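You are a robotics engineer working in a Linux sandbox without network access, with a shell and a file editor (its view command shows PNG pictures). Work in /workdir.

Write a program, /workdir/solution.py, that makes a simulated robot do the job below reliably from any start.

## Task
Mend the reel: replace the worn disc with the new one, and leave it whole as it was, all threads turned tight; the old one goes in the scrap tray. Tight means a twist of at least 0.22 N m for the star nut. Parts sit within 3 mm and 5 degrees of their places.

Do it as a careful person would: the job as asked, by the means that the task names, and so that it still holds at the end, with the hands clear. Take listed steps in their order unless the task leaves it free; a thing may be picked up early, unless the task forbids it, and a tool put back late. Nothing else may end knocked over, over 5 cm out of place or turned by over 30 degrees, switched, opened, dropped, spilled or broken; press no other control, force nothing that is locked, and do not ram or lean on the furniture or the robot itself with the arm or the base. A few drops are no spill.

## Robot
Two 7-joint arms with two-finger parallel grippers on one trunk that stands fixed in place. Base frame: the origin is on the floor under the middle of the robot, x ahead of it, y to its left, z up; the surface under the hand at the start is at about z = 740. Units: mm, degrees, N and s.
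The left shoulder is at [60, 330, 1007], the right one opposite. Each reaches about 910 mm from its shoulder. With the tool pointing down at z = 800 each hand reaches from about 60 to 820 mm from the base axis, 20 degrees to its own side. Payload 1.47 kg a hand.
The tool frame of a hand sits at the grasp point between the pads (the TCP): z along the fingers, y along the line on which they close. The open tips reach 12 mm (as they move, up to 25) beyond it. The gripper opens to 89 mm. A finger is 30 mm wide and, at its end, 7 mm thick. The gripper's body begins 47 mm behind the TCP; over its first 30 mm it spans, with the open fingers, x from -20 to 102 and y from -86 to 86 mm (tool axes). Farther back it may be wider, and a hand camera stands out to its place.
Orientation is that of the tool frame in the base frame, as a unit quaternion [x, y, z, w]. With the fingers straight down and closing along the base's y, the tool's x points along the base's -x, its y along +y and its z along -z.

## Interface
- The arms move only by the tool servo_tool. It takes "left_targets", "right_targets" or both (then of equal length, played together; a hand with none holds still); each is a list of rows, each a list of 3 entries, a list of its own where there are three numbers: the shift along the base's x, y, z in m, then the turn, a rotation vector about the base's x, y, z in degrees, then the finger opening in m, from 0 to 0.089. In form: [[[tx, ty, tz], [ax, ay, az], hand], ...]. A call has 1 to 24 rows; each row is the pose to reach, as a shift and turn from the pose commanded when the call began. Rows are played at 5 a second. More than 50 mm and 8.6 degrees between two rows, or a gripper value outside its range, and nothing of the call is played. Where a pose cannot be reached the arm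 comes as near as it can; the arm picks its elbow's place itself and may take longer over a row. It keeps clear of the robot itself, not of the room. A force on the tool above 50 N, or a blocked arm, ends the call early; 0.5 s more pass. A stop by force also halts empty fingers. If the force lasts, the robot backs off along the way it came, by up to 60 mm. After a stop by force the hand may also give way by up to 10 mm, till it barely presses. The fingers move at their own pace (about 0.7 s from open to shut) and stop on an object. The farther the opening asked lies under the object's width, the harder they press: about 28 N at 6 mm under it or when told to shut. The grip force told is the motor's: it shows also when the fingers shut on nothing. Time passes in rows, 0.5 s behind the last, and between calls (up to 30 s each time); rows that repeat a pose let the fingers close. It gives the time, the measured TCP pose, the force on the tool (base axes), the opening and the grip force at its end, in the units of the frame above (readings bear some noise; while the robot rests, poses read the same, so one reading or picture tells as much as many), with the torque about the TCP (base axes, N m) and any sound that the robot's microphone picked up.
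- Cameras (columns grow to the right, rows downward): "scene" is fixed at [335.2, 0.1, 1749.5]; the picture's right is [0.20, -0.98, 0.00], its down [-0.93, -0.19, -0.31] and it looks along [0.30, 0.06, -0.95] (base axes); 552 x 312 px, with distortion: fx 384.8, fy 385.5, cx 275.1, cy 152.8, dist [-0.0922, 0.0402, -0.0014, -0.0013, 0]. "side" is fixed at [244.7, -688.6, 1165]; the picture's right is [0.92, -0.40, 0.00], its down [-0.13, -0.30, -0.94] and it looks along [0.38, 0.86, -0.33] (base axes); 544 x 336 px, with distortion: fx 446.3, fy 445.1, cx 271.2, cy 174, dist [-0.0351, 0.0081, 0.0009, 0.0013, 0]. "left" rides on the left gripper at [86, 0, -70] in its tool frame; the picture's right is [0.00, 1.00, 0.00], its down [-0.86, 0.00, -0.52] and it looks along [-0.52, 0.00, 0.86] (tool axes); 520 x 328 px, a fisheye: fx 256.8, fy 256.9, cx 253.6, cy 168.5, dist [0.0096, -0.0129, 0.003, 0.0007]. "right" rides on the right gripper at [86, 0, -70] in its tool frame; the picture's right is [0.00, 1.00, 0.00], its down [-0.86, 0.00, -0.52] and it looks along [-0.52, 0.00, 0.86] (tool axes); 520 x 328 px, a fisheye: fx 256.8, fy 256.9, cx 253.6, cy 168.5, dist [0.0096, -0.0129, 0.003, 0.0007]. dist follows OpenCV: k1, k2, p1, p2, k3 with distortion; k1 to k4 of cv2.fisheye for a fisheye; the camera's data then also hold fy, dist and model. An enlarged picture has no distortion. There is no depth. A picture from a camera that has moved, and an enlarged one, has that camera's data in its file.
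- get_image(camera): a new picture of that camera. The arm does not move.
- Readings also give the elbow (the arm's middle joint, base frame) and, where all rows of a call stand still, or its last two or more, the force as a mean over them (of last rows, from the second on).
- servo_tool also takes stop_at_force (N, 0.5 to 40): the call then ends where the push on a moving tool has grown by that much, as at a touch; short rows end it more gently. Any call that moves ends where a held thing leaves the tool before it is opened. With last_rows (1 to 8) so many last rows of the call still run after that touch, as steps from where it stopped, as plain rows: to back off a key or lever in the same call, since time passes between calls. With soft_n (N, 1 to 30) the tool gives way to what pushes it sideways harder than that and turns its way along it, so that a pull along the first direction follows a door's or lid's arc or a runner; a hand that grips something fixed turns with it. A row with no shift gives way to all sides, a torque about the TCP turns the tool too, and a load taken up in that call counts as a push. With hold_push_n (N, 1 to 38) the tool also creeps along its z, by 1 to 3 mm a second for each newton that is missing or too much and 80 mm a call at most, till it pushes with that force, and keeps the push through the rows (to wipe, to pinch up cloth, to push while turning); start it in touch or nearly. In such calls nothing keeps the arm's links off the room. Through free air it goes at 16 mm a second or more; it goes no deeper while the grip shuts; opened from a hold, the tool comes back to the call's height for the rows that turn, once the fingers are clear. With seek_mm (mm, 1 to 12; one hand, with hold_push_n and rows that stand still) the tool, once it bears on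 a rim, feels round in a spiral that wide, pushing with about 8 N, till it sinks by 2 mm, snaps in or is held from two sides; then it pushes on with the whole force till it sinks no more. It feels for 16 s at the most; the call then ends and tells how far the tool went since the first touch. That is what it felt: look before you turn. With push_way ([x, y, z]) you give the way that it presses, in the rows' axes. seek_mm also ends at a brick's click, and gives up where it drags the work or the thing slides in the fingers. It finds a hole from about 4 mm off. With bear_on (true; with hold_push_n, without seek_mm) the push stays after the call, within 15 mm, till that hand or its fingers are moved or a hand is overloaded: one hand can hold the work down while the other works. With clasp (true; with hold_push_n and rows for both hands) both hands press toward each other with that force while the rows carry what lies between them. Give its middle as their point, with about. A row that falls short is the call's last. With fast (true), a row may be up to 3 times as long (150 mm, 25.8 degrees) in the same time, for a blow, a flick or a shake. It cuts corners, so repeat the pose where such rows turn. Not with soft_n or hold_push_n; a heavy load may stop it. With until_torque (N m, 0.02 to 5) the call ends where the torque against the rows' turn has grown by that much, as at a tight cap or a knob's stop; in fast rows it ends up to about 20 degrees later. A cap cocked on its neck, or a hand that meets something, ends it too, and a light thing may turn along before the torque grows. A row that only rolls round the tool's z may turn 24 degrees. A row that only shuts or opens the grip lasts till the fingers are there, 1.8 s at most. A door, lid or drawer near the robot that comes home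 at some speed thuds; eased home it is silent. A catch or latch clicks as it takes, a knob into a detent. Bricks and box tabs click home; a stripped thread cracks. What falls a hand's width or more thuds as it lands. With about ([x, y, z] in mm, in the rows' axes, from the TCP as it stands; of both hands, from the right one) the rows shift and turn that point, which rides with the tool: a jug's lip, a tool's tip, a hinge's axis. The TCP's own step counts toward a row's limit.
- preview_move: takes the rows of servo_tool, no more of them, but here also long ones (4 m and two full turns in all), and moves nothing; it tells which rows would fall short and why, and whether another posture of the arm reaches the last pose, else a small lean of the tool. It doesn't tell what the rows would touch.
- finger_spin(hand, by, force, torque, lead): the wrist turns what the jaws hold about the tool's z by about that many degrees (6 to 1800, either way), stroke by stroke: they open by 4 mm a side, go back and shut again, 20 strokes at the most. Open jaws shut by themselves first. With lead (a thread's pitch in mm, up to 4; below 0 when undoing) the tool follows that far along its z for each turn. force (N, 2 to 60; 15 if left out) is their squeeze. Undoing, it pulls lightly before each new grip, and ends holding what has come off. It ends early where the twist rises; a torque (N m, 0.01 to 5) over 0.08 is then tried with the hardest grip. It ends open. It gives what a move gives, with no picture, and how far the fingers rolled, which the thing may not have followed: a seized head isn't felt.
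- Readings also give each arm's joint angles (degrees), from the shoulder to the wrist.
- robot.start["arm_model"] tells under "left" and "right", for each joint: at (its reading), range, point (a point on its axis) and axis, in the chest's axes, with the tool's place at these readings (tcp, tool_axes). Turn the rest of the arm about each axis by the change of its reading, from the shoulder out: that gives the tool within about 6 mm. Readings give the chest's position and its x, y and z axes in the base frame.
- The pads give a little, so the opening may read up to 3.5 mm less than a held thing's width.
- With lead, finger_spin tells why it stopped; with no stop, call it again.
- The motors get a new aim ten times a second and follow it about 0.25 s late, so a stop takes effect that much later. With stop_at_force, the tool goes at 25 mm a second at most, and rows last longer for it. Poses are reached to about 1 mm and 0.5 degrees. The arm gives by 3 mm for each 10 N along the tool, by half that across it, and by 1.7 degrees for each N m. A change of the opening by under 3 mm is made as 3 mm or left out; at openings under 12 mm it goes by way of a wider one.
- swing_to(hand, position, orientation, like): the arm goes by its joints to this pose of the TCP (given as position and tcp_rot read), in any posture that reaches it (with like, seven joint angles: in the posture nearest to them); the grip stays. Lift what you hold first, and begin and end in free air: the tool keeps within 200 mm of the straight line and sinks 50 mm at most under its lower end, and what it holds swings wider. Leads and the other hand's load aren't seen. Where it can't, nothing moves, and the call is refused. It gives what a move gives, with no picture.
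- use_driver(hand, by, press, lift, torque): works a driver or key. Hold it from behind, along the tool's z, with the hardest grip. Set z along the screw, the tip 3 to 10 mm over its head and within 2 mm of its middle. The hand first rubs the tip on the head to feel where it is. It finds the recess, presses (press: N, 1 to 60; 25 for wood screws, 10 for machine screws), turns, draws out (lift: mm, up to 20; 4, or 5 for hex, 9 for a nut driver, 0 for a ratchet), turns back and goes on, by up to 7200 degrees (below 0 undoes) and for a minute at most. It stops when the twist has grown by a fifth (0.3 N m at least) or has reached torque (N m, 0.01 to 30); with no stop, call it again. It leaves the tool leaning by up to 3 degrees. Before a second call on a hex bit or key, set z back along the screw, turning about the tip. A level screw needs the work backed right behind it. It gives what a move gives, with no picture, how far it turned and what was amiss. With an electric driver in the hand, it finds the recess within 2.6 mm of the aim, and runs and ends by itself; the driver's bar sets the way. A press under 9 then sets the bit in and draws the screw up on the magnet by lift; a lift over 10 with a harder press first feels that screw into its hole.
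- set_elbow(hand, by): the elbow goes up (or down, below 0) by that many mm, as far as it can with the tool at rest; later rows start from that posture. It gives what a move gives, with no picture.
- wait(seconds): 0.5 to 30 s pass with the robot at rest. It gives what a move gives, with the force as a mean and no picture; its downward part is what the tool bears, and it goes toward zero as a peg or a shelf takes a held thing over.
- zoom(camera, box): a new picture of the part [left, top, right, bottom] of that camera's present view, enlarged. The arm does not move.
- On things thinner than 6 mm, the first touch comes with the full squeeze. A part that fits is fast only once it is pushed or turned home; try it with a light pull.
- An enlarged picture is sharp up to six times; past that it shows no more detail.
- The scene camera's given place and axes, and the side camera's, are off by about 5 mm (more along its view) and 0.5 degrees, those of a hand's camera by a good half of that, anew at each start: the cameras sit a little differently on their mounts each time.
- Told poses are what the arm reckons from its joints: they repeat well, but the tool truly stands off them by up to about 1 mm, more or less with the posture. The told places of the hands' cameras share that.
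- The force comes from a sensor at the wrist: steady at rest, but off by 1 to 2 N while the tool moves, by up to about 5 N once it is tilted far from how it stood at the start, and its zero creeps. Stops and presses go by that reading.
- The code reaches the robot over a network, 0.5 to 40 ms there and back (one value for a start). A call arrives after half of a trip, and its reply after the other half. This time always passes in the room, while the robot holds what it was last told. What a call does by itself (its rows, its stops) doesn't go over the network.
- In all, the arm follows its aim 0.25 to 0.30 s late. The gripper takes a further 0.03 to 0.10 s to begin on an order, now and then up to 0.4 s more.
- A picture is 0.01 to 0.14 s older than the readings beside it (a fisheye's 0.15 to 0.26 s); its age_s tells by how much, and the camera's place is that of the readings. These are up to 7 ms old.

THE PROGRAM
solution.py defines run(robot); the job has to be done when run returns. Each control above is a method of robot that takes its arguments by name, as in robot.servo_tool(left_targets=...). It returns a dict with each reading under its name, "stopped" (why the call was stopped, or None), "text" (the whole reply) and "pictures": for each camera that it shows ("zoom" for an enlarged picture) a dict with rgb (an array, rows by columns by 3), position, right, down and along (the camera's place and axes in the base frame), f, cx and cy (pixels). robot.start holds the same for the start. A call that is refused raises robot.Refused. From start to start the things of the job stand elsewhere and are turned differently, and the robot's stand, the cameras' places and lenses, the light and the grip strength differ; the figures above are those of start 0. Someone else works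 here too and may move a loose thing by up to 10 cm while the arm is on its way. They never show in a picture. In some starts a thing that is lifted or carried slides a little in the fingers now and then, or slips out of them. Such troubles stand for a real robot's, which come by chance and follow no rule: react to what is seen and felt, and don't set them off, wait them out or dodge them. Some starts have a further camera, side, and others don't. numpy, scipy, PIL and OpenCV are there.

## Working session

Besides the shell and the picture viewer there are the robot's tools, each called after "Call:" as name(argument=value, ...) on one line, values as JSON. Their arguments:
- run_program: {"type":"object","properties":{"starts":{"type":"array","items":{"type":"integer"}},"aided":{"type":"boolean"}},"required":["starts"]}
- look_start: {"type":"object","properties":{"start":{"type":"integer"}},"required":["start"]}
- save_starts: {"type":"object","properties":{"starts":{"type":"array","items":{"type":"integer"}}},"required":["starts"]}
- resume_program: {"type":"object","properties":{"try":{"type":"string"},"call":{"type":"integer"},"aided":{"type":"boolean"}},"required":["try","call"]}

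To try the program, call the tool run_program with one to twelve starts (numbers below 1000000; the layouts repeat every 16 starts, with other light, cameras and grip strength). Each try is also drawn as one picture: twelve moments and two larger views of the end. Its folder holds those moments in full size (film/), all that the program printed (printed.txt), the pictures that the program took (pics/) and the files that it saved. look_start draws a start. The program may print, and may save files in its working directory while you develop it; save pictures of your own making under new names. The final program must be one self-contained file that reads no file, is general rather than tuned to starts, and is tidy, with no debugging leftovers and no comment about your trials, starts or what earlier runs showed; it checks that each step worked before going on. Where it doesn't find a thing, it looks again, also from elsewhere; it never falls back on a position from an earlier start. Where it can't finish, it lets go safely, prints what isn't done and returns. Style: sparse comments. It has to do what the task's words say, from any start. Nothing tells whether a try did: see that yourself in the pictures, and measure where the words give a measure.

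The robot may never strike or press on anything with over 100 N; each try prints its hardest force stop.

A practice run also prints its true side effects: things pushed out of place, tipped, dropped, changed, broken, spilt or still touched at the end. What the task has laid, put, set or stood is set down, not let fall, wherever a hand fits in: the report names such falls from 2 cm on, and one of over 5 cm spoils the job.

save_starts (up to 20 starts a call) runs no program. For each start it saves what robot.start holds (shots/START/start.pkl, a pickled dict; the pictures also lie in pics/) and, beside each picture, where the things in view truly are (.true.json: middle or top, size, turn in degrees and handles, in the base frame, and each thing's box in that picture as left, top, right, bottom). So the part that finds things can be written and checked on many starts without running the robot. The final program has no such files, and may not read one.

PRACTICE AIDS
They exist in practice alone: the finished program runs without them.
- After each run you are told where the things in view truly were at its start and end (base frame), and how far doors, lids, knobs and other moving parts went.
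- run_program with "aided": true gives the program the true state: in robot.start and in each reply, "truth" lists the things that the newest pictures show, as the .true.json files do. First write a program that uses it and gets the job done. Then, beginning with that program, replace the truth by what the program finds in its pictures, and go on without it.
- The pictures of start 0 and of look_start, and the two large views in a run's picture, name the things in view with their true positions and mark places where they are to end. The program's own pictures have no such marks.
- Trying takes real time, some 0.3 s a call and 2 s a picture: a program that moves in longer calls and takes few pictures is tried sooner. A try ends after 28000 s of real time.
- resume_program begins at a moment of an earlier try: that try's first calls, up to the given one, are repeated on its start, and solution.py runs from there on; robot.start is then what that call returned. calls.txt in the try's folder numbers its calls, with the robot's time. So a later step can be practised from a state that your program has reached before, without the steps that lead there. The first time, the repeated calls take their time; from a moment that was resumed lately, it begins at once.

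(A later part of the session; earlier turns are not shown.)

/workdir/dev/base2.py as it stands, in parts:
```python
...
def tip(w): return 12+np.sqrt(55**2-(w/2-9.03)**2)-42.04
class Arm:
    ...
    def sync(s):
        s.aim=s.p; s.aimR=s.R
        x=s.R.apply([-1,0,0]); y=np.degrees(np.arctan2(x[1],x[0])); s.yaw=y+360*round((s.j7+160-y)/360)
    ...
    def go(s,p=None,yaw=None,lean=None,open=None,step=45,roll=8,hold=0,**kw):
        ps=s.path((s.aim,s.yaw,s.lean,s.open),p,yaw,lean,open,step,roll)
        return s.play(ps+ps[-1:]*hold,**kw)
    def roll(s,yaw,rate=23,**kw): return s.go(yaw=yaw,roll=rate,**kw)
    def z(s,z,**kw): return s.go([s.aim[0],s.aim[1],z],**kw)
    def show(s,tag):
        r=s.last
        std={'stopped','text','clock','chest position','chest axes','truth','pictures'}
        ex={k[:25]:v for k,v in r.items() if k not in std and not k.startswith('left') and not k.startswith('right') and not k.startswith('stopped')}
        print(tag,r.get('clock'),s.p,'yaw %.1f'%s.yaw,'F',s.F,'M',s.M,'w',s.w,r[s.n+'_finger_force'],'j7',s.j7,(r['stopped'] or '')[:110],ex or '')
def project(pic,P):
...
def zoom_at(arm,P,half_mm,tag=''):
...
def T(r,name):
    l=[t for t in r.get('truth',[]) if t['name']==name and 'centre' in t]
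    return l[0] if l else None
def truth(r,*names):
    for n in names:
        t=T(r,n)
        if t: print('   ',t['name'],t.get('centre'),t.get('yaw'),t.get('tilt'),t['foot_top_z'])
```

View /workdir/v.png

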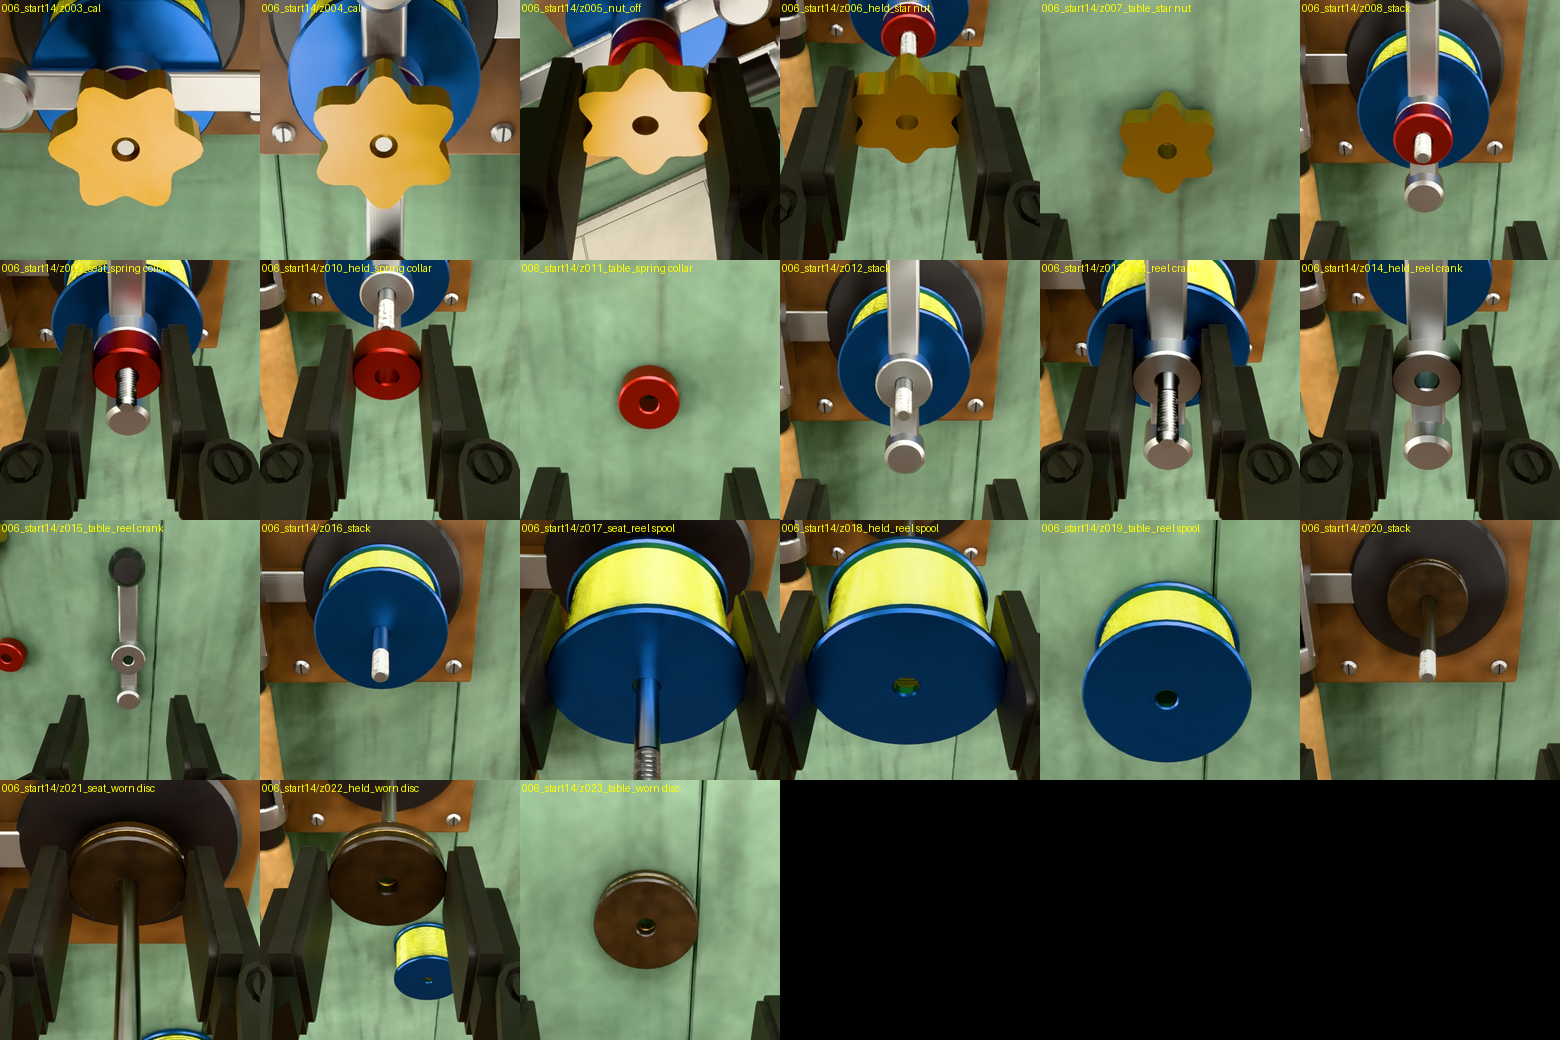

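View /workdir/v2.png

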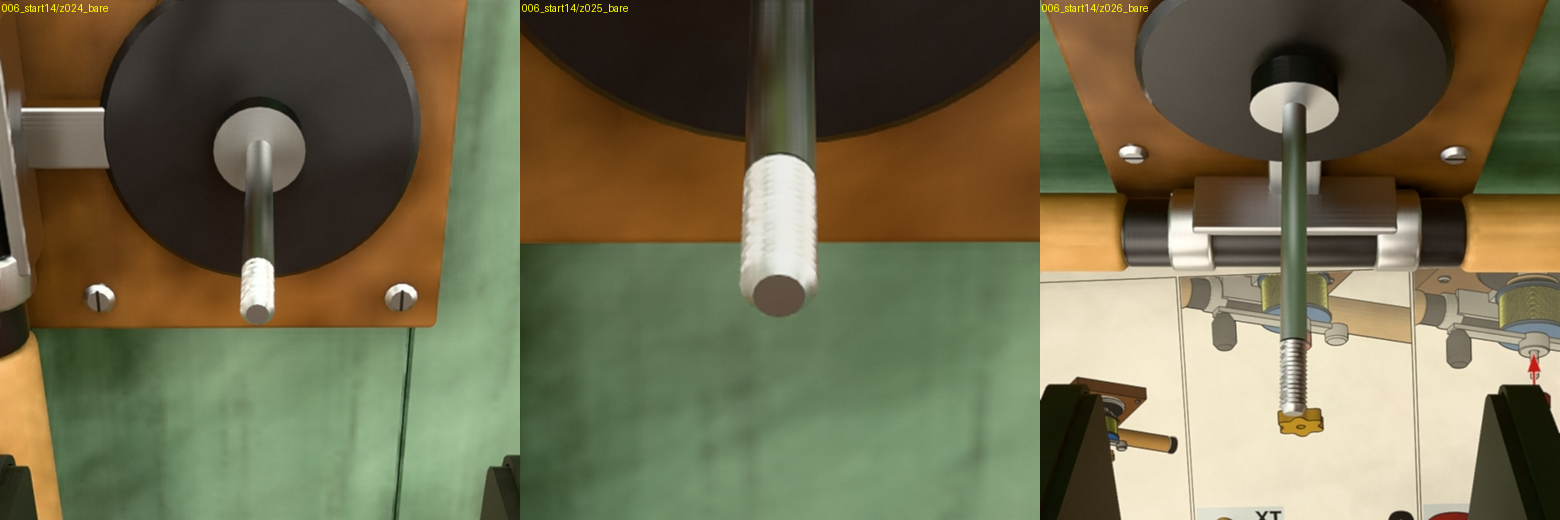

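```bash
cd /workdir; tail -2 runs/006_start14/calls.txt; cat dev/base2.py > solution.py; cat >> solution.py <<'EOF'
PARTS={'star nut':(33,841,13),'spring collar':(22,831,10),'reel crank':(22,819,12),'reel spool':(54,785,34),'worn disc':(38,776,9)}
def run(robot):
    L=Arm(robot,'left'); R=Arm(robot,'right')
    L.open=54; L.lean=np.array([0,-35.]); L.yaw=0
    c=np.array([640.,200])
    L.go([560,200,950],lean=(0,0)); L.roll(90)
    spots={'worn disc':[440.7,219.7],'reel spool':[610.1,390.1],'reel crank':[440.1,369.9],'spring collar':[520,370],'star nut':[521.1,290.3]}
    for name,s in spots.items():
        w,foot,h=PARTS[name]
        lift=2 if name!='reel spool' else 10
        off=lift+tip(w)
        L.go([*s,930],open=w+16); L.z(740+off,hold=1); L.go(open=w-9); L.show('grip '+name)
        dxy=np.array(s)-L.p[:2]
        zoom_at(L,L.p+[0,0,-15],35,'ontable_'+name)
        L.z(865+off); L.go([*c,865+off]); truth(zoom_at(L,L.p+[0,0,-15],35,'held_'+name),name)
        tests=[(0,0)]
        if name in('worn disc','star nut','reel crank'): tests=[(0,1.2),(0,2),(0,-2.8),(1.5,0),(0,0)]
        for t in tests:
            L.go([*(c+t-dxy),857+off],hold=1); e=L.p[:2]+dxy-c
            L.z(845+off,step=2,stop_at_force=6,hold=0); L.show(f'  try {t} {e.round(1)} bottom {L.p[2]-off:.1f}')
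            if t!=(0,0): L.z(858+off)
        if name=='star nut': break
        L.z(max(foot+off-3,808),step=5,stop_at_force=5); L.show(f'  seat bottom {L.p[2]-off:.1f}')
        L.go(open=w+14); L.z(930); truth(zoom_at(L,np.array([*c,840]),45,'stack'),name)
    L.roll(330); L.show('back')
    zt=L.p[2]
    for k in range(10):
        L.go([*c,L.aim[2]-1.5],hold=1); L.show('push')
        L.roll(30,until_torque=0.1); L.show('turned')
        truth(zoom_at(L,L.p+[0,0,-15],35,'screw'),'star nut','reel crank')
        if L.last['stopped']: break
        L.go(open=46); L.go([*c,L.aim[2]+0.7]); L.roll(330); L.go(open=24)
    for k in range(6):
        L.roll(L.yaw-3,rate=3,hold=2); L.show('tight')
    truth(zoom_at(L,L.p+[0,0,-15],35,'screw'),'star nut','reel crank')
EOF
```

```text
128 166.8 s servo_tool
129 166.8 s zoom
```

Call:
resume_program(try="runs/006_start14", call=129, aided=true)

```text
start 14: the program crashed; ended at 174 s after 5 calls; force stops 0; side effects: fr worn is still touched; picture: runs/007_start14/film.png
truly, at the start (base frame, mm): new disc middle [631.0, 30.0, 744.0], turned 103.0 degrees; reel spool middle [640.0, 200.0, 802.0], turned -90.0 degrees; reel crank middle [640.0, 186.0, 835.0], turned -90.0 degrees; spring collar middle [640.0, 200.0, 836.0], turned -90.0 degrees; star nut middle [640.0, 200.0, 847.0], turned -90.0 degrees; worn disc middle [640.0, 200.0, 780.0], turned -90.0 degrees; scrap tray top [583.0, -89.0, 744.0], turned -114.0 degrees; scrap tray middle [583.0, -89.0, 752.0], turned -114.0 degrees
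truly, at the end (base frame, mm): new disc middle [631.0, 30.0, 744.0], turned 103.0 degrees; reel spool middle [610.0, 390.0, 757.0], turned -90.0 degrees; reel crank middle [440.0, 356.0, 756.0], turned -90.0 degrees; spring collar middle [520.0, 370.0, 745.0], turned -90.0 degrees; star nut middle [521.0, 290.0, 746.0], turned -90.0 degrees; worn disc middle [441.0, 220.0, 745.0], turned -90.0 degrees; scrap tray top [583.0, -89.0, 744.0], turned -114.0 degrees; scrap tray middle [583.0, -89.0, 752.0], turned -114.0 degrees
grip worn disc 174.0 [440.9 219.2 766.3] yaw 90.0 F [ 0.06  0.36 -0.62] M [-0.04  0.    0.  ] w 38.0 22.4 j7 -97.9  
Traceback (most recent call last):
  File "solution.py", line 95, in run
    zoom_at(L,L.p+[0,0,-15],35,'ontable_'+name)
    ~~~~~~~^^^^^^^^^^^^^^^^^^^^^^^^^^^^^^^^^^^^
  File "solution.py", line 67, in zoom_at
    pic=dict(arm.r.start['pictures'][arm.n]) if not hasattr(arm,'lens') else dict(arm.lens)
             ~~~~~~~~~~~~~~~~~~~~~~~^^^^^^^
KeyError: 'left'
```

```bash
cd /workdir; cut -c1-175 runs/007_start14/printed.txt
```

```text
grip worn disc 174.0 [440.9 219.2 766.3] yaw 90.0 F [ 0.06  0.36 -0.62] M [-0.04  0.    0.  ] w 38.0 22.4 j7 -97.9  
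Traceback (most recent call last):
  File "solution.py", line 95, in run
    zoom_at(L,L.p+[0,0,-15],35,'ontable_'+name)
    ~~~~~~~^^^^^^^^^^^^^^^^^^^^^^^^^^^^^^^^^^^^
  File "solution.py", line 67, in zoom_at
    pic=dict(arm.r.start['pictures'][arm.n]) if not hasattr(arm,'lens') else dict(arm.lens)
             ~~~~~~~~~~~~~~~~~~~~~~~^^^^^^^
KeyError: 'left'
```

```bash
cd /workdir; for f in solution.py dev/base2.py; do sed -i "s/    pic=dict(arm.r.start\['pictures'\]\[arm.n\]) if not hasattr(arm,'lens') else dict(arm.lens)/    if not hasattr(arm,'lens'): arm.lens=arm.r.start['pictures'].get(arm.n) or arm.r.get_image(camera=arm.n)['pictures'][arm.n]\n    pic=dict(arm.lens)/" $f; done; grep -n "lens" solution.py
```

```text
67:    if not hasattr(arm,'lens'): arm.lens=arm.r.start['pictures'].get(arm.n) or arm.r.get_image(camera=arm.n)['pictures'][arm.n]
68:    pic=dict(arm.lens)
```

Call:
resume_program(try="runs/006_start14", call=129, aided=true)

```text
start 14: the program ran to its end; ended at 371 s after 160 calls; force stops 0; side effects: fr star is still touched; picture: runs/008_start14/film.png
truly, at the start (base frame, mm): new disc middle [631.0, 30.0, 744.0], turned 103.0 degrees; reel spool middle [640.0, 200.0, 802.0], turned -90.0 degrees; reel crank middle [640.0, 186.0, 835.0], turned -90.0 degrees; spring collar middle [640.0, 200.0, 836.0], turned -90.0 degrees; star nut middle [640.0, 200.0, 847.0], turned -90.0 degrees; worn disc middle [640.0, 200.0, 780.0], turned -90.0 degrees; scrap tray top [583.0, -89.0, 744.0], turned -114.0 degrees; scrap tray middle [583.0, -89.0, 752.0], turned -114.0 degrees
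truly, at the end (base frame, mm): new disc middle [631.0, 30.0, 744.0], turned 103.0 degrees; reel spool middle [640.0, 200.0, 802.0], turned -90.0 degrees; reel crank middle [640.0, 187.0, 835.0], turned -90.0 degrees; spring collar middle [640.0, 201.0, 836.0], turned -90.0 degrees; star nut middle [640.0, 200.0, 847.0], turned -102.0 degrees; worn disc middle [640.0, 200.0, 780.0], turned -90.0 degrees; scrap tray top [583.0, -89.0, 744.0], turned -114.0 degrees; leaflet middle [893.0, 159.0, 873.0], turned -84.0 degrees; scrap tray middle [583.0, -89.0, 752.0], turned -114.0 degrees

push 319.2 [639.8 199.8 870.7] yaw 330.0 F [-0.4 -0.7  1.7] M [-0.09  0.09 -0.02] w 32.9 22.2 j7 130.2  
turned 323.4 [640.1 200.  870.2] yaw 30.0 F [ 0.8 -0.2  1.9] M [0.   0.08 0.04] w 32.9 21.8 j7 -150.3  
    star nut [640.0, 200.0, 850.0] 149.0 0 [843.0, 857.0]
    reel crank [640.0, 186.0, 835.0] -89.0 4 [815.0, 854.0]
push 330.9 [639.5 199.9 870.2] yaw 330.0 F [-2.8 -1.   1.5] M [-0.04  0.09  0.03] w 32.9 27.4 j7 130.0  
turned 334.2 [639.9 199.7 869.3] yaw 30.0 F [-2.2 -0.7  2.3] M [0.01 0.04 0.04] w 32.9 27.9 j7 -150.5  
    star nut [640.0, 200.0, 849.0] -151.0 0 [843.0, 856.0]
    reel crank [640.0, 186.0, 835.0] -89.0 4 [815.0, 854.0]
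push 341.3 [639.8 199.9 869.5] yaw 330.0 F [-1.2 -1.   3.6] M [-0.04  0.1   0.02] w 33.1 22.4 j7 129.9  
turned 344.6 [640.1 200.2 869. ] yaw 30.0 F [ 0.6 -0.3  2.3] M [0.02 0.11 0.01] w 33.1 22.9 j7 -150.3  
    star nut [640.0, 200.0, 848.0] -91.0 0 [842.0, 855.0]
    reel crank [640.0, 186.0, 835.0] -90.0 3 [816.0, 854.0]
push 351.6 [639.7 199.8 868.5] yaw 330.0 F [-0.1 -0.5  2.1] M [0.03 0.06 0.03] w 33.1 22.3 j7 129.9  
turned 354.9 [640.  199.8 868. ] yaw 30.0 F [0.  0.5 3.1] M [0.02 0.02 0.03] w 33.1 22.5 j7 -150.7  
    star nut [640.0, 200.0, 848.0] -31.0 0 [841.0, 854.0]
    reel crank [640.0, 187.0, 835.0] -90.0 0 [819.0, 851.0]
push 362.4 [640.  199.9 867.9] yaw 330.0 F [-0.4 -0.6  2.2] M [0.02 0.04 0.  ] w 32.9 27.6 j7 129.5  
turned 363.9 [639.8 199.7 867.8] yaw 276.2 F [-1.2 -0.3  0.9] M [ 0.04 -0.02 -0.03] w 32.9 27.0 j7 78.3 stopped in row 3 (left hand): the torque grew by the amount asked; the commanded pose is now the measured one 
    star nut [640.0, 200.0, 847.0] -84.0 0 [841.0, 854.0]
    reel crank [640.0, 187.0, 835.0] -90.0 0 [819.0, 851.0]
tight 365.1 [639.8 199.7 867.8] yaw 273.2 F [ 0.67 -0.05  0.14] M [-0.06  0.1   0.08] w 32.9 27.5 j7 76.0  
tight 366.3 [639.8 199.7 867.8] yaw 270.2 F [ 0.38 -0.21 -0.04] M [0.03 0.05 0.06] w 32.9 27.2 j7 73.0  
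tight 367.4 [639.8 199.7 867.8] yaw 267.2 F [-0.01 -0.05 -0.23] M [ 0.17 -0.11  0.05] w 32.9 28.1 j7 70.2  
tight 368.6 [639.7 199.7 867.8] yaw 264.2 F [-0.11  0.1   0.04] M [-0.09  0.    0.13] w 32.9 27.6 j7 67.4  
tight 369.7 [639.7 199.7 867.8] yaw 261.2 F [ 0.48 -0.22  0.03] M [-0.07  0.19  0.1 ] w 32.9 27.5 j7 64.2  
tight 370.8 [639.7 199.7 867.8] yaw 258.2 F [0.14 0.17 0.05] M [-0.18  0.15  0.12] w 32.9 27.4 j7 61.5  
    star nut [640.0, 200.0, 847.0] -102.0 0 [841.0, 854.0]
    reel crank [640.0, 187.0, 835.0] -90.0 0 [819.0, 851.0]
```

```bash
cd /workdir; cut -c1-150 runs/008_start14/printed.txt | head -60
```

```text
grip worn disc 174.2 [440.5 220.2 765.8] yaw 90.0 F [-0.13  0.22 -0.64] M [ 0.   -0.02  0.  ] w 38.0 22.5 j7 -50.1  
    worn disc [641.0, 200.0, 871.0] -90.0 0 [866.0, 876.0]
  try (0, 1.2) [0.2 1.1] bottom 851.1 180.4 [640.7 201.5 877.1] yaw 89.8 F [ 0.   0.3 -0.1] M [-0.01  0.    0.  ] w 38.0 22.8 j7 -98.4 stopped in row 
  try (0, 2) [-0.9  2.1] bottom 851.1 183.6 [639.4 202.8 877.1] yaw 89.8 F [0.4 0.2 0.1] M [-0.02  0.05  0.  ] w 38.0 22.6 j7 -98.1 stopped in row 5 (
  try (0, -2.8) [-0.1 -2.4] bottom 850.9 187.0 [639.9 197.9 876.9] yaw 89.8 F [0.1 0.4 0.2] M [-0.05 -0.01  0.  ] w 38.0 22.5 j7 -97.6 stopped in row 
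  try (1.5, 0) [ 0.8 -0.4] bottom 850.3 190.7 [640.8 200.  876.3] yaw 89.8 F [-0.2  0.1  0. ] M [0.01 0.06 0.  ] w 38.0 22.7 j7 -97.4 stopped in row 7
  try (0, 0) [ 0.9 -0.3] bottom 845.4 194.3 [640.4 199.9 871.4] yaw 89.8 F [ 0.3 -0.1 -0.2] M [0.02 0.05 0.  ] w 38.0 22.5 j7 -97.4  
  seat bottom 834.6 195.7 [639.9 200.7 860.6] yaw 89.8 F [ 0.1  0.  -0.1] M [-0.02  0.04  0.  ] w 38.0 23.2 j7 -97.8 stopped in row 4 (left hand): the
    worn disc [640.0, 201.0, 841.0] -90.0 1 [837.0, 846.0]
grip reel spool 203.5 [610.3 390.2 771.8] yaw 89.8 F [-0.01  0.27 -0.19] M [-0.05  0.01  0.  ] w 53.6 27.5 j7 -122.3  
    reel spool [640.0, 200.0, 882.0] -90.0 0 [865.0, 899.0]
  try (0, 0) [-0.1 -0.5] bottom 845.8 209.3 [640.7 200.2 877.7] yaw 89.8 F [-0.4  0.2  0.4] M [-0.02  0.06  0.  ] w 53.6 27.7 j7 -96.8  
  seat bottom 844.7 210.3 [640.5 200.1 876.6] yaw 90.2 F [ 0.4  0.4 -1.4] M [-0.05  0.07  0.01] w 53.6 27.7 j7 -96.7 stopped in row 2 (left hand): the
    reel spool [640.0, 200.0, 802.0] -90.0 0 [785.0, 819.0]
grip reel crank 217.0 [440.1 369.4 766.9] yaw 90.2 F [ 0.29  0.35 -0.22] M [-0.05  0.07  0.  ] w 22.1 23.2 j7 -73.1  
    reel crank [640.0, 188.0, 885.0] -89.0 1 [867.0, 902.0]
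  try (0, 1.2) [-0.2  1.2] bottom 845.1 224.6 [640.  199.6 872. ] yaw 90.2 F [ 0.1 -2.8 -0.5] M [-0.03  0.02  0.  ] w 22.1 23.4 j7 -97.0  
  try (0, 2) [0.1 1.3] bottom 851.2 228.2 [640.3 200.6 878.1] yaw 90.0 F [0.1 0.1 0.3] M [0.03 0.03 0.  ] w 22.1 23.5 j7 -96.6 stopped in row 6 (left 
  try (0, -2.8) [ 0.2 -2.7] bottom 851.1 231.9 [640.6 197.1 878. ] yaw 90.0 F [ 0.   0.5 -0.1] M [-0.04  0.04  0.01] w 22.1 23.1 j7 -95.8 stopped in r
  try (1.5, 0) [ 1.  -0.2] bottom 850.3 235.6 [640.9 198.6 877.2] yaw 90.0 F [-0.4 -0.3  0.1] M [0.02 0.07 0.  ] w 22.1 23.5 j7 -95.5 stopped in row 7
  try (0, 0) [-0.1  0.1] bottom 845.1 239.0 [639.7 199.4 872. ] yaw 90.0 F [ 0.4 -1.  -0.3] M [-0.05  0.03  0.  ] w 22.1 23.0 j7 -95.9  
  seat bottom 835.1 240.3 [640.  199.4 862. ] yaw 90.2 F [ 0.2 -1.3 -0.7] M [-0.05  0.03  0.  ] w 22.1 23.2 j7 -96.0 stopped in row 4 (left hand): the
    reel crank [640.0, 185.0, 852.0] -89.0 6 [830.0, 874.0]
grip spring collar 246.9 [519.9 370.4 766.8] yaw 90.2 F [ 0.04 -0.07 -0.61] M [0.04 0.02 0.01] w 22.1 22.2 j7 -119.6  
    spring collar [641.0, 200.0, 871.0] -90.0 0 [866.0, 876.0]
  try (0, 0) [0.2 0.6] bottom 845.0 252.6 [640.2 200.8 871.9] yaw 90.2 F [ 0.3 -0.3 -0.7] M [0.03 0.06 0.01] w 22.1 22.1 j7 -95.5  
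  seat bottom 836.3 254.0 [640.2 200.7 863.2] yaw 90.2 F [0.1 0.1 0.1] M [-0.04  0.02  0.01] w 22.1 22.5 j7 -95.6 stopped in row 4 (left hand): the fo
    spring collar [640.0, 201.0, 842.0] -90.0 0 [837.0, 847.0]
grip star nut 261.6 [521.7 290.6 766.8] yaw 90.2 F [-0.07 -0.19 -0.15] M [0.03 0.   0.  ] w 32.9 27.7 j7 -108.1  
    star nut [640.0, 199.0, 872.0] -90.0 1 [866.0, 879.0]
  try (0, 1.2) [-0.9  1.1] bottom 847.0 268.3 [639.9 201.1 873.5] yaw 90.2 F [ 0.5 -0.2  0. ] M [0.01 0.05 0.  ] w 32.4 27.5 j7 -95.2 stopped in row 7
  try (0, 2) [0.9 1.7] bottom 853.0 272.4 [641.4 202.  879.5] yaw 90.2 F [ 0.3  0.2 -0.1] M [-0.01  0.08  0.  ] w 32.4 27.9 j7 -94.9 stopped in row 6 
  try (0, -2.8) [ 0.1 -2.2] bottom 852.9 275.7 [641.3 197.9 879.4] yaw 90.2 F [ 0.3  0.1 -0.1] M [0.01 0.02 0.01] w 32.4 27.7 j7 -94.3 stopped in row 
  try (1.5, 0) [ 0.8 -0.6] bottom 852.9 279.0 [641.9 199.6 879.4] yaw 90.2 F [ 0.   0.2 -0.2] M [0.   0.02 0.01] w 32.4 27.2 j7 -94.3 stopped in row 6
  try (0, 0) [0.2 0.4] bottom 846.8 282.6 [639.7 200.8 873.3] yaw 90.2 F [ 0.2  0.  -0.1] M [-0.01  0.07  0.01] w 32.4 27.9 j7 -94.5 stopped in row 6 
back 285.4 [640.3 199.6 874. ] yaw 330.0 F [-0.5 -1.9 -0.4] M [-0.13 -0.03 -0.03] w 33.1 23.3 j7 130.8  
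push 286.3 [640.3 199.7 874. ] yaw 330.0 F [-3.5 -2.2  3.2] M [0.  0.1 0. ] w 33.1 22.7 j7 130.7  
turned 290.4 [640.5 200.  873.5] yaw 30.0 F [-1.8 -1.4  3. ] M [-0.01  0.06  0.04] w 33.1 22.9 j7 -149.1  
    star nut [640.0, 200.0, 852.0] -29.0 0 [846.0, 859.0]
    reel crank [640.0, 186.0, 835.0] -89.0 4 [815.0, 854.0]
push 298.3 [640.1 199.4 872.2] yaw 330.0 F [-0.7 -2.2  1.3] M [-0.04  0.05  0.03] w 32.9 27.3 j7 129.8  
turned 301.7 [640.4 199.9 871.7] yaw 30.0 F [ 0.5 -0.9  2. ] M [-0.05  0.04  0.04] w 32.9 27.8 j7 -149.9  
    star nut [640.0, 200.0, 852.0] 30.0 0 [845.0, 858.0]
    reel crank [640.0, 186.0, 835.0] -89.0 4 [815.0, 854.0]
push 308.8 [639.8 199.8 871.7] yaw 330.0 F [-0.1 -0.3  1.7] M [0.04 0.05 0.01] w 32.9 22.7 j7 130.3  
turned 312.2 [640.  199.9 871.2] yaw 30.0 F [ 0.7 -0.1  2.3] M [-0.05  0.11  0.03] w 33.1 22.4 j7 -150.2  
    star nut [640.0, 200.0, 851.0] 90.0 0 [844.0, 857.0]
    reel crank [640.0, 186.0, 835.0] -89.0 4 [815.0, 854.0]
push 319.2 [639.8 199.8 870.7] yaw 330.0 F [-0.4 -0.7  1.7] M [-0.09  0.09 -0.02] w 32.9 22.2 j7 130.2  
turned 323.4 [640.1 200.  870.2] yaw 30.0 F [ 0.8 -0.2  1.9] M [0.   0.08 0.04] w 32.9 21.8 j7 -150.3  
    star nut [640.0, 200.0, 850.0] 149.0 0 [843.0, 857.0]
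    reel crank [640.0, 186.0, 835.0] -89.0 4 [815.0, 854.0]
push 330.9 [639.5 199.9 870.2] yaw 330.0 F [-2.8 -1.   1.5] M [-0.04  0.09  0.03] w 32.9 27.4 j7 130.0  
turned 334.2 [639.9 199.7 869.3] yaw 30.0 F [-2.2 -0.7  2.3] M [0.01 0.04 0.04] w 32.9 27.9 j7 -150.5  
    star nut [640.0, 200.0, 849.0] -151.0 0 [843.0, 856.0]
    reel crank [640.0, 186.0, 835.0] -89.0 4 [815.0, 854.0]
push 341.3 [639.8 199.9 869.5] yaw 330.0 F [-1.2 -1.   3.6] M [-0.04  0.1   0.02] w 33.1 22.4 j7 129.9  
turned 344.6 [640.1 200.2 869. ] yaw 30.0 F [ 0.6 -0.3  2.3] M [0.02 0.11 0.01] w 33.1 22.9 j7 -150.3  
    star nut [640.0, 200.0, 848.0] -91.0 0 [842.0, 855.0]
    reel crank [640.0, 186.0, 835.0] -90.0 3 [816.0, 854.0]
```

```bash
cd /workdir; cat dev/base2.py > solution.py; cat >> solution.py <<'EOF'
def run(robot):
    L=Arm(robot,'left'); R=Arm(robot,'right')
    c=np.array(T(robot.start,'star nut')['centre'][:2])
    R.go([350,-380,1050])
    L.go([*c,930],open=55); L.roll(330)
    L.z(843+tip(33),open=46); L.go(hold=2); L.show('free'); L.go(open=0,hold=2); L.show('grip')
    def rep(tag):
        r=L.last; print(tag,'yaw %.1f'%L.yaw,'Mz',L.M[2],'w',L.w,r['left_finger_force'],r['stopped'] or '',[l for l in r['text'].split('\n') if 'sound' in l or 'hear' in l or 'crack' in l])
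    if c[1]==150:
        for k in range(36):
            L.roll(L.yaw-6,rate=3,hold=1); rep('t')
            if k%6==5: truth(zoom_at(L,L.p+[0,0,-15],35,'screw'),'star nut','reel crank')
    elif c[1]==50:
        for tq in (0.25,0.35,0.5,0.7,1.0):
            L.last=robot.finger_spin(hand='left',by=360,force=30,torque=tq,lead=1.0); L.sync(); L.show('spin %g'%tq); print(L.last['stopped'])
            truth(zoom_at(L,L.p+[0,0,-15],35,'screw'),'star nut','reel crank')
    else:
        for k in range(8):
            L.roll(L.yaw-60,rate=3,until_torque=0.1); rep('u')
            for j in range(3):
                L.last=robot.wait(seconds=0.5); rep('   w')
            truth(zoom_at(L,L.p+[0,0,-15],35,'screw'),'star nut','reel crank')
EOF
```

```text
(no output)
```

Call:
run_program(starts=[0,1,2], aided=true)

```text
start 0: the program ran to its end; ended at 55 s after 48 calls; force stops 0; side effects: fr star is still touched; picture: runs/009_start0/film.png
truly, at the start (base frame, mm): new disc middle [604.0, -8.0, 744.0], turned 118.0 degrees; reel spool middle [590.0, 150.0, 802.0], turned -90.0 degrees; reel crank middle [590.0, 136.0, 835.0], turned -90.0 degrees; spring collar middle [590.0, 150.0, 836.0], turned -90.0 degrees; star nut middle [590.0, 150.0, 847.0], turned -90.0 degrees; worn disc middle [590.0, 150.0, 780.0], turned -90.0 degrees; scrap tray top [658.0, -152.0, 744.0], turned -81.0 degrees; scrap tray middle [658.0, -152.0, 752.0], turned -81.0 degrees
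truly, at the end (base frame, mm): new disc middle [604.0, -8.0, 744.0], turned 118.0 degrees; reel spool middle [590.0, 150.0, 802.0], turned -90.0 degrees; reel crank middle [590.0, 136.0, 835.0], turned -90.0 degrees; spring collar middle [590.0, 150.0, 836.0], turned -91.0 degrees; star nut middle [590.0, 150.0, 847.0], turned -151.0 degrees; worn disc middle [590.0, 150.0, 780.0], turned -90.0 degrees; scrap tray top [658.0, -152.0, 744.0], turned -81.0 degrees; leaflet middle [914.0, 153.0, 873.0], turned -94.0 degrees; scrap tray middle [658.0, -152.0, 752.0], turned -81.0 degrees
free 10.6 [589.8 149.9 867.8] yaw 330.0 F [ 0.13 -0.4  -0.3 ] M [ 0.06  0.02 -0.01] w 46.0 0.0 j7 130.7  
grip 11.9 [589.9 150.2 867.9] yaw 330.0 F [ 0.09 -0.18 -0.12] M [ 0.01  0.02 -0.02] w 32.8 27.4 j7 130.6  
t yaw 324.0 Mz 0.09 w 32.8 27.8  []
t yaw 318.0 Mz 0.15 w 32.8 27.5  []
t yaw 312.0 Mz 0.15 w 33.1 27.7  []
t yaw 306.0 Mz 0.26 w 33.1 28.0  []
t yaw 300.0 Mz 0.37 w 33.1 27.6  []
t yaw 294.0 Mz 0.34 w 33.1 27.7  []
    star nut [590.0, 150.0, 847.0] -124.0 0 [841.0, 854.0]
    reel crank [590.0, 136.0, 835.0] -90.0 0 [819.0, 851.0]
t yaw 288.0 Mz 0.44 w 33.1 27.5  []
t yaw 282.0 Mz 0.48 w 33.1 28.2  []
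t yaw 276.0 Mz 0.61 w 33.5 28.6  []
t yaw 270.0 Mz 0.52 w 33.5 28.1  []
t yaw 264.0 Mz 0.45 w 34.7 27.8  []
t yaw 258.0 Mz 0.42 w 35.5 28.1  []
    star nut [590.0, 150.0, 847.0] -146.0 0 [841.0, 854.0]
    reel crank [590.0, 136.0, 835.0] -90.0 0 [819.0, 851.0]
t yaw 252.0 Mz 0.19 w 35.9 27.6  []
t yaw 246.0 Mz 0.37 w 36.3 27.6  []
t yaw 240.0 Mz 0.26 w 36.3 27.5  []
t yaw 234.0 Mz 0.18 w 36.3 28.3  []
t yaw 228.0 Mz 0.08 w 35.5 28.0  []
t yaw 222.0 Mz -0.15 w 34.7 27.4  []
    star nut [590.0, 150.0, 847.0] -147.0 0 [841.0, 854.0]
    reel crank [590.0, 136.0, 835.0] -90.0 0 [819.0, 851.0]
t yaw 216.0 Mz -0.19 w 33.1 27.3  []
t yaw 210.0 Mz 0.73 w 33.1 28.3  []
t yaw 204.0 Mz 0.46 w 34.3 28.2  []
t yaw 198.0 Mz 0.33 w 35.1 27.7  []
t yaw 192.0 Mz 0.36 w 35.9 28.3  []
t yaw 186.0 Mz 0.36 w 36.3 28.1  []
    star nut [590.0, 150.0, 847.0] -149.0 0 [841.0, 854.0]
    reel crank [590.0, 136.0, 835.0] -90.0 0 [819.0, 851.0]
t yaw 180.0 Mz 0.19 w 36.3 27.6  []
t yaw 174.0 Mz 0.24 w 35.9 27.6  []
t yaw 168.0 Mz 0.15 w 35.9 28.2  []
t yaw 162.0 Mz 0.04 w 35.1 27.6  []
t yaw 156.0 Mz -0.19 w 34.3 27.7  []
t yaw 150.0 Mz 0.35 w 32.8 27.4  []
    star nut [590.0, 150.0, 847.0] -150.0 0 [841.0, 854.0]
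    reel crank [590.0, 136.0, 835.0] -90.0 0 [819.0, 851.0]
t yaw 144.0 Mz 0.41 w 33.9 28.2  []
t yaw 138.0 Mz 0.4 w 34.7 27.0  []
t yaw 132.0 Mz 0.5 w 35.5 27.4  []
t yaw 126.0 Mz 0.41 w 36.3 28.0  []
t yaw 120.0 Mz 0.3 w 36.7 28.1  []
t yaw 114.0 Mz 0.18 w 36.3 28.3  []
    star nut [590.0, 150.0, 847.0] -151.0 0 [841.0, 854.0]
    reel crank [590.0, 136.0, 835.0] -90.0 0 [819.0, 851.0]

start 1: the program ran to its end; ended at 92 s after 16 calls; force stops 0; side effects: none; picture: runs/009_start1/film.png
truly, at the start (base frame, mm): new disc middle [509.0, -244.0, 744.0], turned 130.0 degrees; reel spool middle [590.0, 50.0, 802.0], turned -90.0 degrees; reel crank middle [590.0, 36.0, 835.0], turned -90.0 degrees; spring collar middle [590.0, 50.0, 836.0], turned -90.0 degrees; star nut middle [590.0, 50.0, 847.0], turned -90.0 degrees; worn disc middle [590.0, 50.0, 780.0], turned -90.0 degrees; scrap tray top [696.0, -198.0, 744.0], turned -88.0 degrees
truly, at the end (base frame, mm): new disc middle [509.0, -244.0, 744.0], turned 130.0 degrees; reel spool middle [590.0, 50.0, 802.0], turned -90.0 degrees; reel crank middle [590.0, 36.0, 835.0], turned -90.0 degrees; spring collar middle [590.0, 50.0, 836.0], turned -90.0 degrees; star nut middle [590.0, 50.0, 847.0], turned -149.0 degrees; worn disc middle [590.0, 50.0, 780.0], turned -90.0 degrees; scrap tray top [696.0, -198.0, 744.0], turned -88.0 degrees; leaflet middle [810.0, 103.0, 873.0], turned -88.0 degrees; scrap tray middle [696.0, -198.0, 752.0], turned -88.0 degrees
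free 9.4 [589.9  50.7 867.8] yaw 330.0 F [-0.52 -0.57 -0.43] M [ 0.07 -0.09  0.01] w 46.0 0.0 j7 150.9  
grip 11.0 [589.9  50.5 867.9] yaw 330.0 F [-0.75 -0.76 -0.24] M [ 0.05 -0.06  0.  ] w 33.1 27.8 j7 150.8  
spin 0.25 23.4 [589.8  50.6 867.8] yaw 312.7 F [-0.13 -0.47 -0.44] M [0.06 0.01 0.  ] w 48.8 0.0 j7 135.3 the twist at the wrist rose to the torque asked for {'fingers rolled': 10.0, 'strokes': 2}
the twist at the wrist rose to the torque asked for
    star nut [590.0, 50.0, 847.0] -108.0 0 [841.0, 854.0]
    reel crank [590.0, 36.0, 835.0] -90.0 0 [819.0, 851.0]
spin 0.35 36.2 [590.1  50.2 867.7] yaw 293.4 F [-0.2  -0.24 -0.45] M [ 0.01 -0.06  0.01] w 48.8 0.1 j7 117.9 the twist at the wrist rose to the torque asked for {'fingers rolled': 9.0, 'strokes': 2}
the twist at the wrist rose to the torque asked for
    star nut [590.0, 50.0, 847.0] -127.0 0 [841.0, 854.0]
    reel crank [590.0, 36.0, 835.0] -90.0 0 [819.0, 851.0]
spin 0.5 48.7 [590.2  49.7 867.8] yaw 288.7 F [-0.08 -0.52 -0.36] M [ 0.09 -0.02  0.01] w 48.8 0.1 j7 114.0 the twist at the wrist rose to the torque asked for {'fingers rolled': 1.0, 'strokes': 2}
the twist at the wrist rose to the torque asked for
    star nut [590.0, 50.0, 847.0] -133.0 0 [841.0, 854.0]
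    reel crank [590.0, 36.0, 835.0] -90.0 0 [819.0, 851.0]
spin 0.7 61.4 [590.   50.5 868. ] yaw 274.9 F [-0.43 -0.12 -0.48] M [ 0.03 -0.08  0.01] w 49.1 0.1 j7 101.8 the twist at the wrist rose to the torque asked for {'fingers rolled': 9.0, 'strokes': 2}
the twist at the wrist rose to the torque asked for
    star nut [590.0, 50.0, 847.0] -144.0 0 [841.0, 854.0]
    reel crank [590.0, 36.0, 835.0] -90.0 0 [819.0, 851.0]
spin 1 92.4 [589.   50.1 866.8] yaw 185.4 F [-0.29 -0.9  -1.12] M [ 0.13 -0.11  0.02] w 48.8 0.1 j7 27.4  {'fingers rolled': 360.0, 'strokes': 3}
None
    star nut [590.0, 50.0, 847.0] -149.0 0 [841.0, 854.0]
    reel crank [590.0, 36.0, 835.0] -90.0 0 [819.0, 851.0]

start 2: the program ran to its end; ended at 44 s after 46 calls; force stops 0; side effects: fr star is still touched; picture: runs/009_start2/film.png
truly, at the start (base frame, mm): new disc middle [646.0, 45.0, 744.0], turned 178.0 degrees; reel spool middle [640.0, 200.0, 802.0], turned -90.0 degrees; reel crank middle [640.0, 186.0, 835.0], turned -90.0 degrees; spring collar middle [640.0, 200.0, 836.0], turned -90.0 degrees; star nut middle [640.0, 200.0, 847.0], turned -90.0 degrees; worn disc middle [640.0, 200.0, 780.0], turned -90.0 degrees; scrap tray top [653.0, -77.0, 744.0], turned 180.0 degrees; scrap tray middle [653.0, -77.0, 752.0], turned 180.0 degrees
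truly, at the end (base frame, mm): new disc middle [646.0, 45.0, 744.0], turned 178.0 degrees; reel spool middle [640.0, 200.0, 802.0], turned -90.0 degrees; reel crank middle [640.0, 186.0, 835.0], turned -90.0 degrees; spring collar middle [640.0, 200.0, 836.0], turned -90.0 degrees; star nut middle [640.0, 200.0, 847.0], turned -100.0 degrees; worn disc middle [640.0, 200.0, 780.0], turned -90.0 degrees; scrap tray top [653.0, -77.0, 744.0], turned 180.0 degrees; leaflet middle [945.0, 214.0, 873.0], turned -102.0 degrees; scrap tray middle [653.0, -77.0, 752.0], turned 180.0 degrees
6.9  []
   w yaw 324.8 Mz 0.02 w 33.2 26.2  []
   w yaw 324.8 Mz 0.05 w 33.2 26.0  []
    star nut [640.0, 200.0, 847.0] -95.0 0 [841.0, 854.0]
    reel crank [640.0, 186.0, 835.0] -90.0 0 [819.0, 851.0]
u yaw 322.1 Mz -0.07 w 32.9 25.7 stopped in row 3 (left hand): the torque grew by the amount asked; the commanded pose is now the measured one []
   w yaw 322.1 Mz 0.01 w 32.9 26.2  []
   w yaw 322.1 Mz -0.07 w 32.9 25.7  []
   w yaw 322.1 Mz 0.06 w 32.9 26.3  []
    star nut [640.0, 200.0, 847.0] -98.0 0 [841.0, 854.0]
    reel crank [640.0, 186.0, 835.0] -90.0 0 [819.0, 851.0]
u yaw 321.5 Mz -0.07 w 32.9 25.6 stopped in row 2 (left hand): the torque grew by the amount asked; the commanded pose is now the measured one []
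   w yaw 321.5 Mz -0.09 w 32.9 25.6  []
   w yaw 321.5 Mz 0.07 w 32.9 25.7  []
   w yaw 321.5 Mz -0.03 w 32.9 26.1  []
    star nut [640.0, 200.0, 847.0] -98.0 0 [841.0, 854.0]
    reel crank [640.0, 186.0, 835.0] -90.0 0 [819.0, 851.0]
u yaw 321.6 Mz -0.04 w 32.9 25.4 stopped in row 2 (left hand): the torque grew by the amount asked; the commanded pose is now the measured one []
   w yaw 321.6 Mz -0.03 w 32.9 26.0  []
   w yaw 321.6 Mz -0.03 w 32.9 25.7  []
   w yaw 321.6 Mz -0.07 w 32.9 26.3  []
    star nut [640.0, 200.0, 847.0] -98.0 0 [841.0, 854.0]
    reel crank [640.0, 186.0, 835.0] -90.0 0 [819.0, 851.0]
u yaw 321.2 Mz -0.12 w 32.9 25.9 stopped in row 2 (left hand): the torque grew by the amount asked; the commanded pose is now the measured one []
   w yaw 321.2 Mz 0.0 w 32.9 25.8  []
   w yaw 321.2 Mz -0.09 w 32.9 26.1  []
   w yaw 321.2 Mz 0.02 w 32.9 25.4  []
    star nut [640.0, 200.0, 847.0] -99.0 0 [841.0, 854.0]
    reel crank [640.0, 186.0, 835.0] -90.0 0 [819.0, 851.0]
u yaw 320.7 Mz -0.13 w 32.9 25.4 stopped in row 2 (left hand): the torque grew by the amount asked; the commanded pose is now the measured one []
   w yaw 320.7 Mz -0.12 w 32.9 25.8  []
   w yaw 320.7 Mz -0.03 w 32.9 25.6  []
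   w yaw 320.7 Mz 0.05 w 32.9 26.1  []
    star nut [640.0, 200.0, 847.0] -99.0 0 [841.0, 854.0]
    reel crank [640.0, 186.0, 835.0] -90.0 0 [819.0, 851.0]
u yaw 320.2 Mz -0.13 w 32.9 26.1 stopped in row 2 (left hand): the torque grew by the amount asked; the commanded pose is now the measured one []
   w yaw 320.2 Mz 0.01 w 32.9 25.7  []
   w yaw 320.2 Mz 0.06 w 32.9 25.3  []
   w yaw 320.2 Mz -0.04 w 32.9 25.9  []
    star nut [640.0, 200.0, 847.0] -100.0 0 [841.0, 854.0]
    reel crank [640.0, 186.0, 835.0] -90.0 0 [819.0, 851.0]
```

```bash
cd /workdir; cut -c1-150 runs/009_start0/printed.txt | head -28;  cut -c1-100 runs/009_start2/printed.txt | head -26
```

```text
free 10.6 [589.8 149.9 867.8] yaw 330.0 F [ 0.13 -0.4  -0.3 ] M [ 0.06  0.02 -0.01] w 46.0 0.0 j7 130.7  
grip 11.9 [589.9 150.2 867.9] yaw 330.0 F [ 0.09 -0.18 -0.12] M [ 0.01  0.02 -0.02] w 32.8 27.4 j7 130.6  
t yaw 324.0 Mz 0.09 w 32.8 27.8  []
t yaw 318.0 Mz 0.15 w 32.8 27.5  []
t yaw 312.0 Mz 0.15 w 33.1 27.7  []
t yaw 306.0 Mz 0.26 w 33.1 28.0  []
t yaw 300.0 Mz 0.37 w 33.1 27.6  []
t yaw 294.0 Mz 0.34 w 33.1 27.7  []
    star nut [590.0, 150.0, 847.0] -124.0 0 [841.0, 854.0]
    reel crank [590.0, 136.0, 835.0] -90.0 0 [819.0, 851.0]
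t yaw 288.0 Mz 0.44 w 33.1 27.5  []
t yaw 282.0 Mz 0.48 w 33.1 28.2  []
t yaw 276.0 Mz 0.61 w 33.5 28.6  []
t yaw 270.0 Mz 0.52 w 33.5 28.1  []
t yaw 264.0 Mz 0.45 w 34.7 27.8  []
t yaw 258.0 Mz 0.42 w 35.5 28.1  []
    star nut [590.0, 150.0, 847.0] -146.0 0 [841.0, 854.0]
    reel crank [590.0, 136.0, 835.0] -90.0 0 [819.0, 851.0]
t yaw 252.0 Mz 0.19 w 35.9 27.6  []
t yaw 246.0 Mz 0.37 w 36.3 27.6  []
t yaw 240.0 Mz 0.26 w 36.3 27.5  []
t yaw 234.0 Mz 0.18 w 36.3 28.3  []
t yaw 228.0 Mz 0.08 w 35.5 28.0  []
t yaw 222.0 Mz -0.15 w 34.7 27.4  []
    star nut [590.0, 150.0, 847.0] -147.0 0 [841.0, 854.0]
    reel crank [590.0, 136.0, 835.0] -90.0 0 [819.0, 851.0]
t yaw 216.0 Mz -0.19 w 33.1 27.3  []
t yaw 210.0 Mz 0.73 w 33.1 28.3  []
free 9.8 [639.8 200.  867.4] yaw 330.0 F [-0.18  0.11  0.05] M [ 0.   -0.02  0.  ] w 45.9 0.0 j7 131
grip 11.2 [639.8 200.  867.5] yaw 330.0 F [-0.11  0.1   0.12] M [-0.02 -0.05  0.06] w 33.2 26.0 j7 1
u yaw 325.6 Mz -0.13 w 33.2 25.8 stopped in row 3 (left hand): the torque grew by the amount asked; 
   w yaw 325.6 Mz -0.02 w 33.2 25.4  []
   w yaw 325.6 Mz -0.02 w 33.2 25.9  []
   w yaw 325.6 Mz -0.04 w 33.2 25.8  []
    star nut [640.0, 200.0, 847.0] -95.0 0 [841.0, 854.0]
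    reel crank [640.0, 186.0, 835.0] -90.0 0 [819.0, 851.0]
u yaw 324.8 Mz -0.03 w 33.2 25.5 stopped in row 2 (left hand): the torque grew by the amount asked; 
   w yaw 324.8 Mz 0.0 w 33.2 26.9  []
   w yaw 324.8 Mz 0.02 w 33.2 26.2  []
   w yaw 324.8 Mz 0.05 w 33.2 26.0  []
    star nut [640.0, 200.0, 847.0] -95.0 0 [841.0, 854.0]
    reel crank [640.0, 186.0, 835.0] -90.0 0 [819.0, 851.0]
u yaw 322.1 Mz -0.07 w 32.9 25.7 stopped in row 3 (left hand): the torque grew by the amount asked; 
   w yaw 322.1 Mz 0.01 w 32.9 26.2  []
   w yaw 322.1 Mz -0.07 w 32.9 25.7  []
   w yaw 322.1 Mz 0.06 w 32.9 26.3  []
    star nut [640.0, 200.0, 847.0] -98.0 0 [841.0, 854.0]
    reel crank [640.0, 186.0, 835.0] -90.0 0 [819.0, 851.0]
u yaw 321.5 Mz -0.07 w 32.9 25.6 stopped in row 2 (left hand): the torque grew by the amount asked; 
   w yaw 321.5 Mz -0.09 w 32.9 25.6  []
   w yaw 321.5 Mz 0.07 w 32.9 25.7  []
   w yaw 321.5 Mz -0.03 w 32.9 26.1  []
    star nut [640.0, 200.0, 847.0] -98.0 0 [841.0, 854.0]
    reel crank [640.0, 186.0, 835.0] -90.0 0 [819.0, 851.0]
```

```bash
cd /workdir; cat dev/base2.py > solution.py; cat >> solution.py <<'EOF'
def run(robot):
    L=Arm(robot,'left'); R=Arm(robot,'right')
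    L.open=54; L.lean=np.array([0,-35.]); L.yaw=0
    c=np.array([640.,200])
    L.go([560,200,950],lean=(0,0)); L.roll(90)
    s=[631,30]; w=38; off=2+tip(w)
    L.go([*s,930],open=w+16); L.z(830); zoom_at(L,np.array([*s,745]),45,'table_new disc'); L.z(740+off,hold=1); L.go(open=w-9); L.show('grip')
    zoom_at(L,L.p+[0,0,-15],35,'ontable_new disc')
    L.z(865+off); L.go([*c,865+off]); truth(zoom_at(L,L.p+[0,0,-15],35,'held_new disc'),'new disc')
    def sh(t): 
        print(t,L.last['clock'],(L.p-[*c,off]).round(1),'F',L.F,'w',L.w,(L.last['stopped'] or '')[:200],[l for l in L.last['text'].split('\n')[-4:] if not l.startswith(('chest','stopped','left','right'))])
    for t in [(0,0),(0,1.5),(-2.5,0),(0,-3.5)]:
        L.go([*(c+t),856+off],yaw=90,hold=1); sh(f'B {t}')
        L.z(815+off,step=4,stop_at_force=12,soft_n=2); sh('   soft')
        L.z(858+off,step=10)
    for t in [(0,0),(0,1.5),(-2.5,0),(0,-3.5)]:
        L.go([*(c+t),856+off],yaw=90,hold=1); sh(f'A {t}')
        for k in range(3):
            L.z(815+off,step=4,stop_at_force=5); sh('   down')
            if not L.last['stopped']: break
            L.go(hold=1,hold_push_n=5,seek_mm=4); sh('   seek')
            if L.p[2]<815+off: break
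        L.z(858+off,step=10)
    for t in [(0,0),(0,1.0),(-1,0),(0,-1),(1,0)]:
        L.go([*(c+t),856+off],yaw=90,hold=1); sh(f'C {t}')
        L.z(815+off,step=4,stop_at_force=20); sh('   down')
        L.z(858+off,step=10)
    truth(zoom_at(L,L.p+[0,0,-15],35,'held_new disc'),'new disc')
EOF
```

```text
(no output)
```

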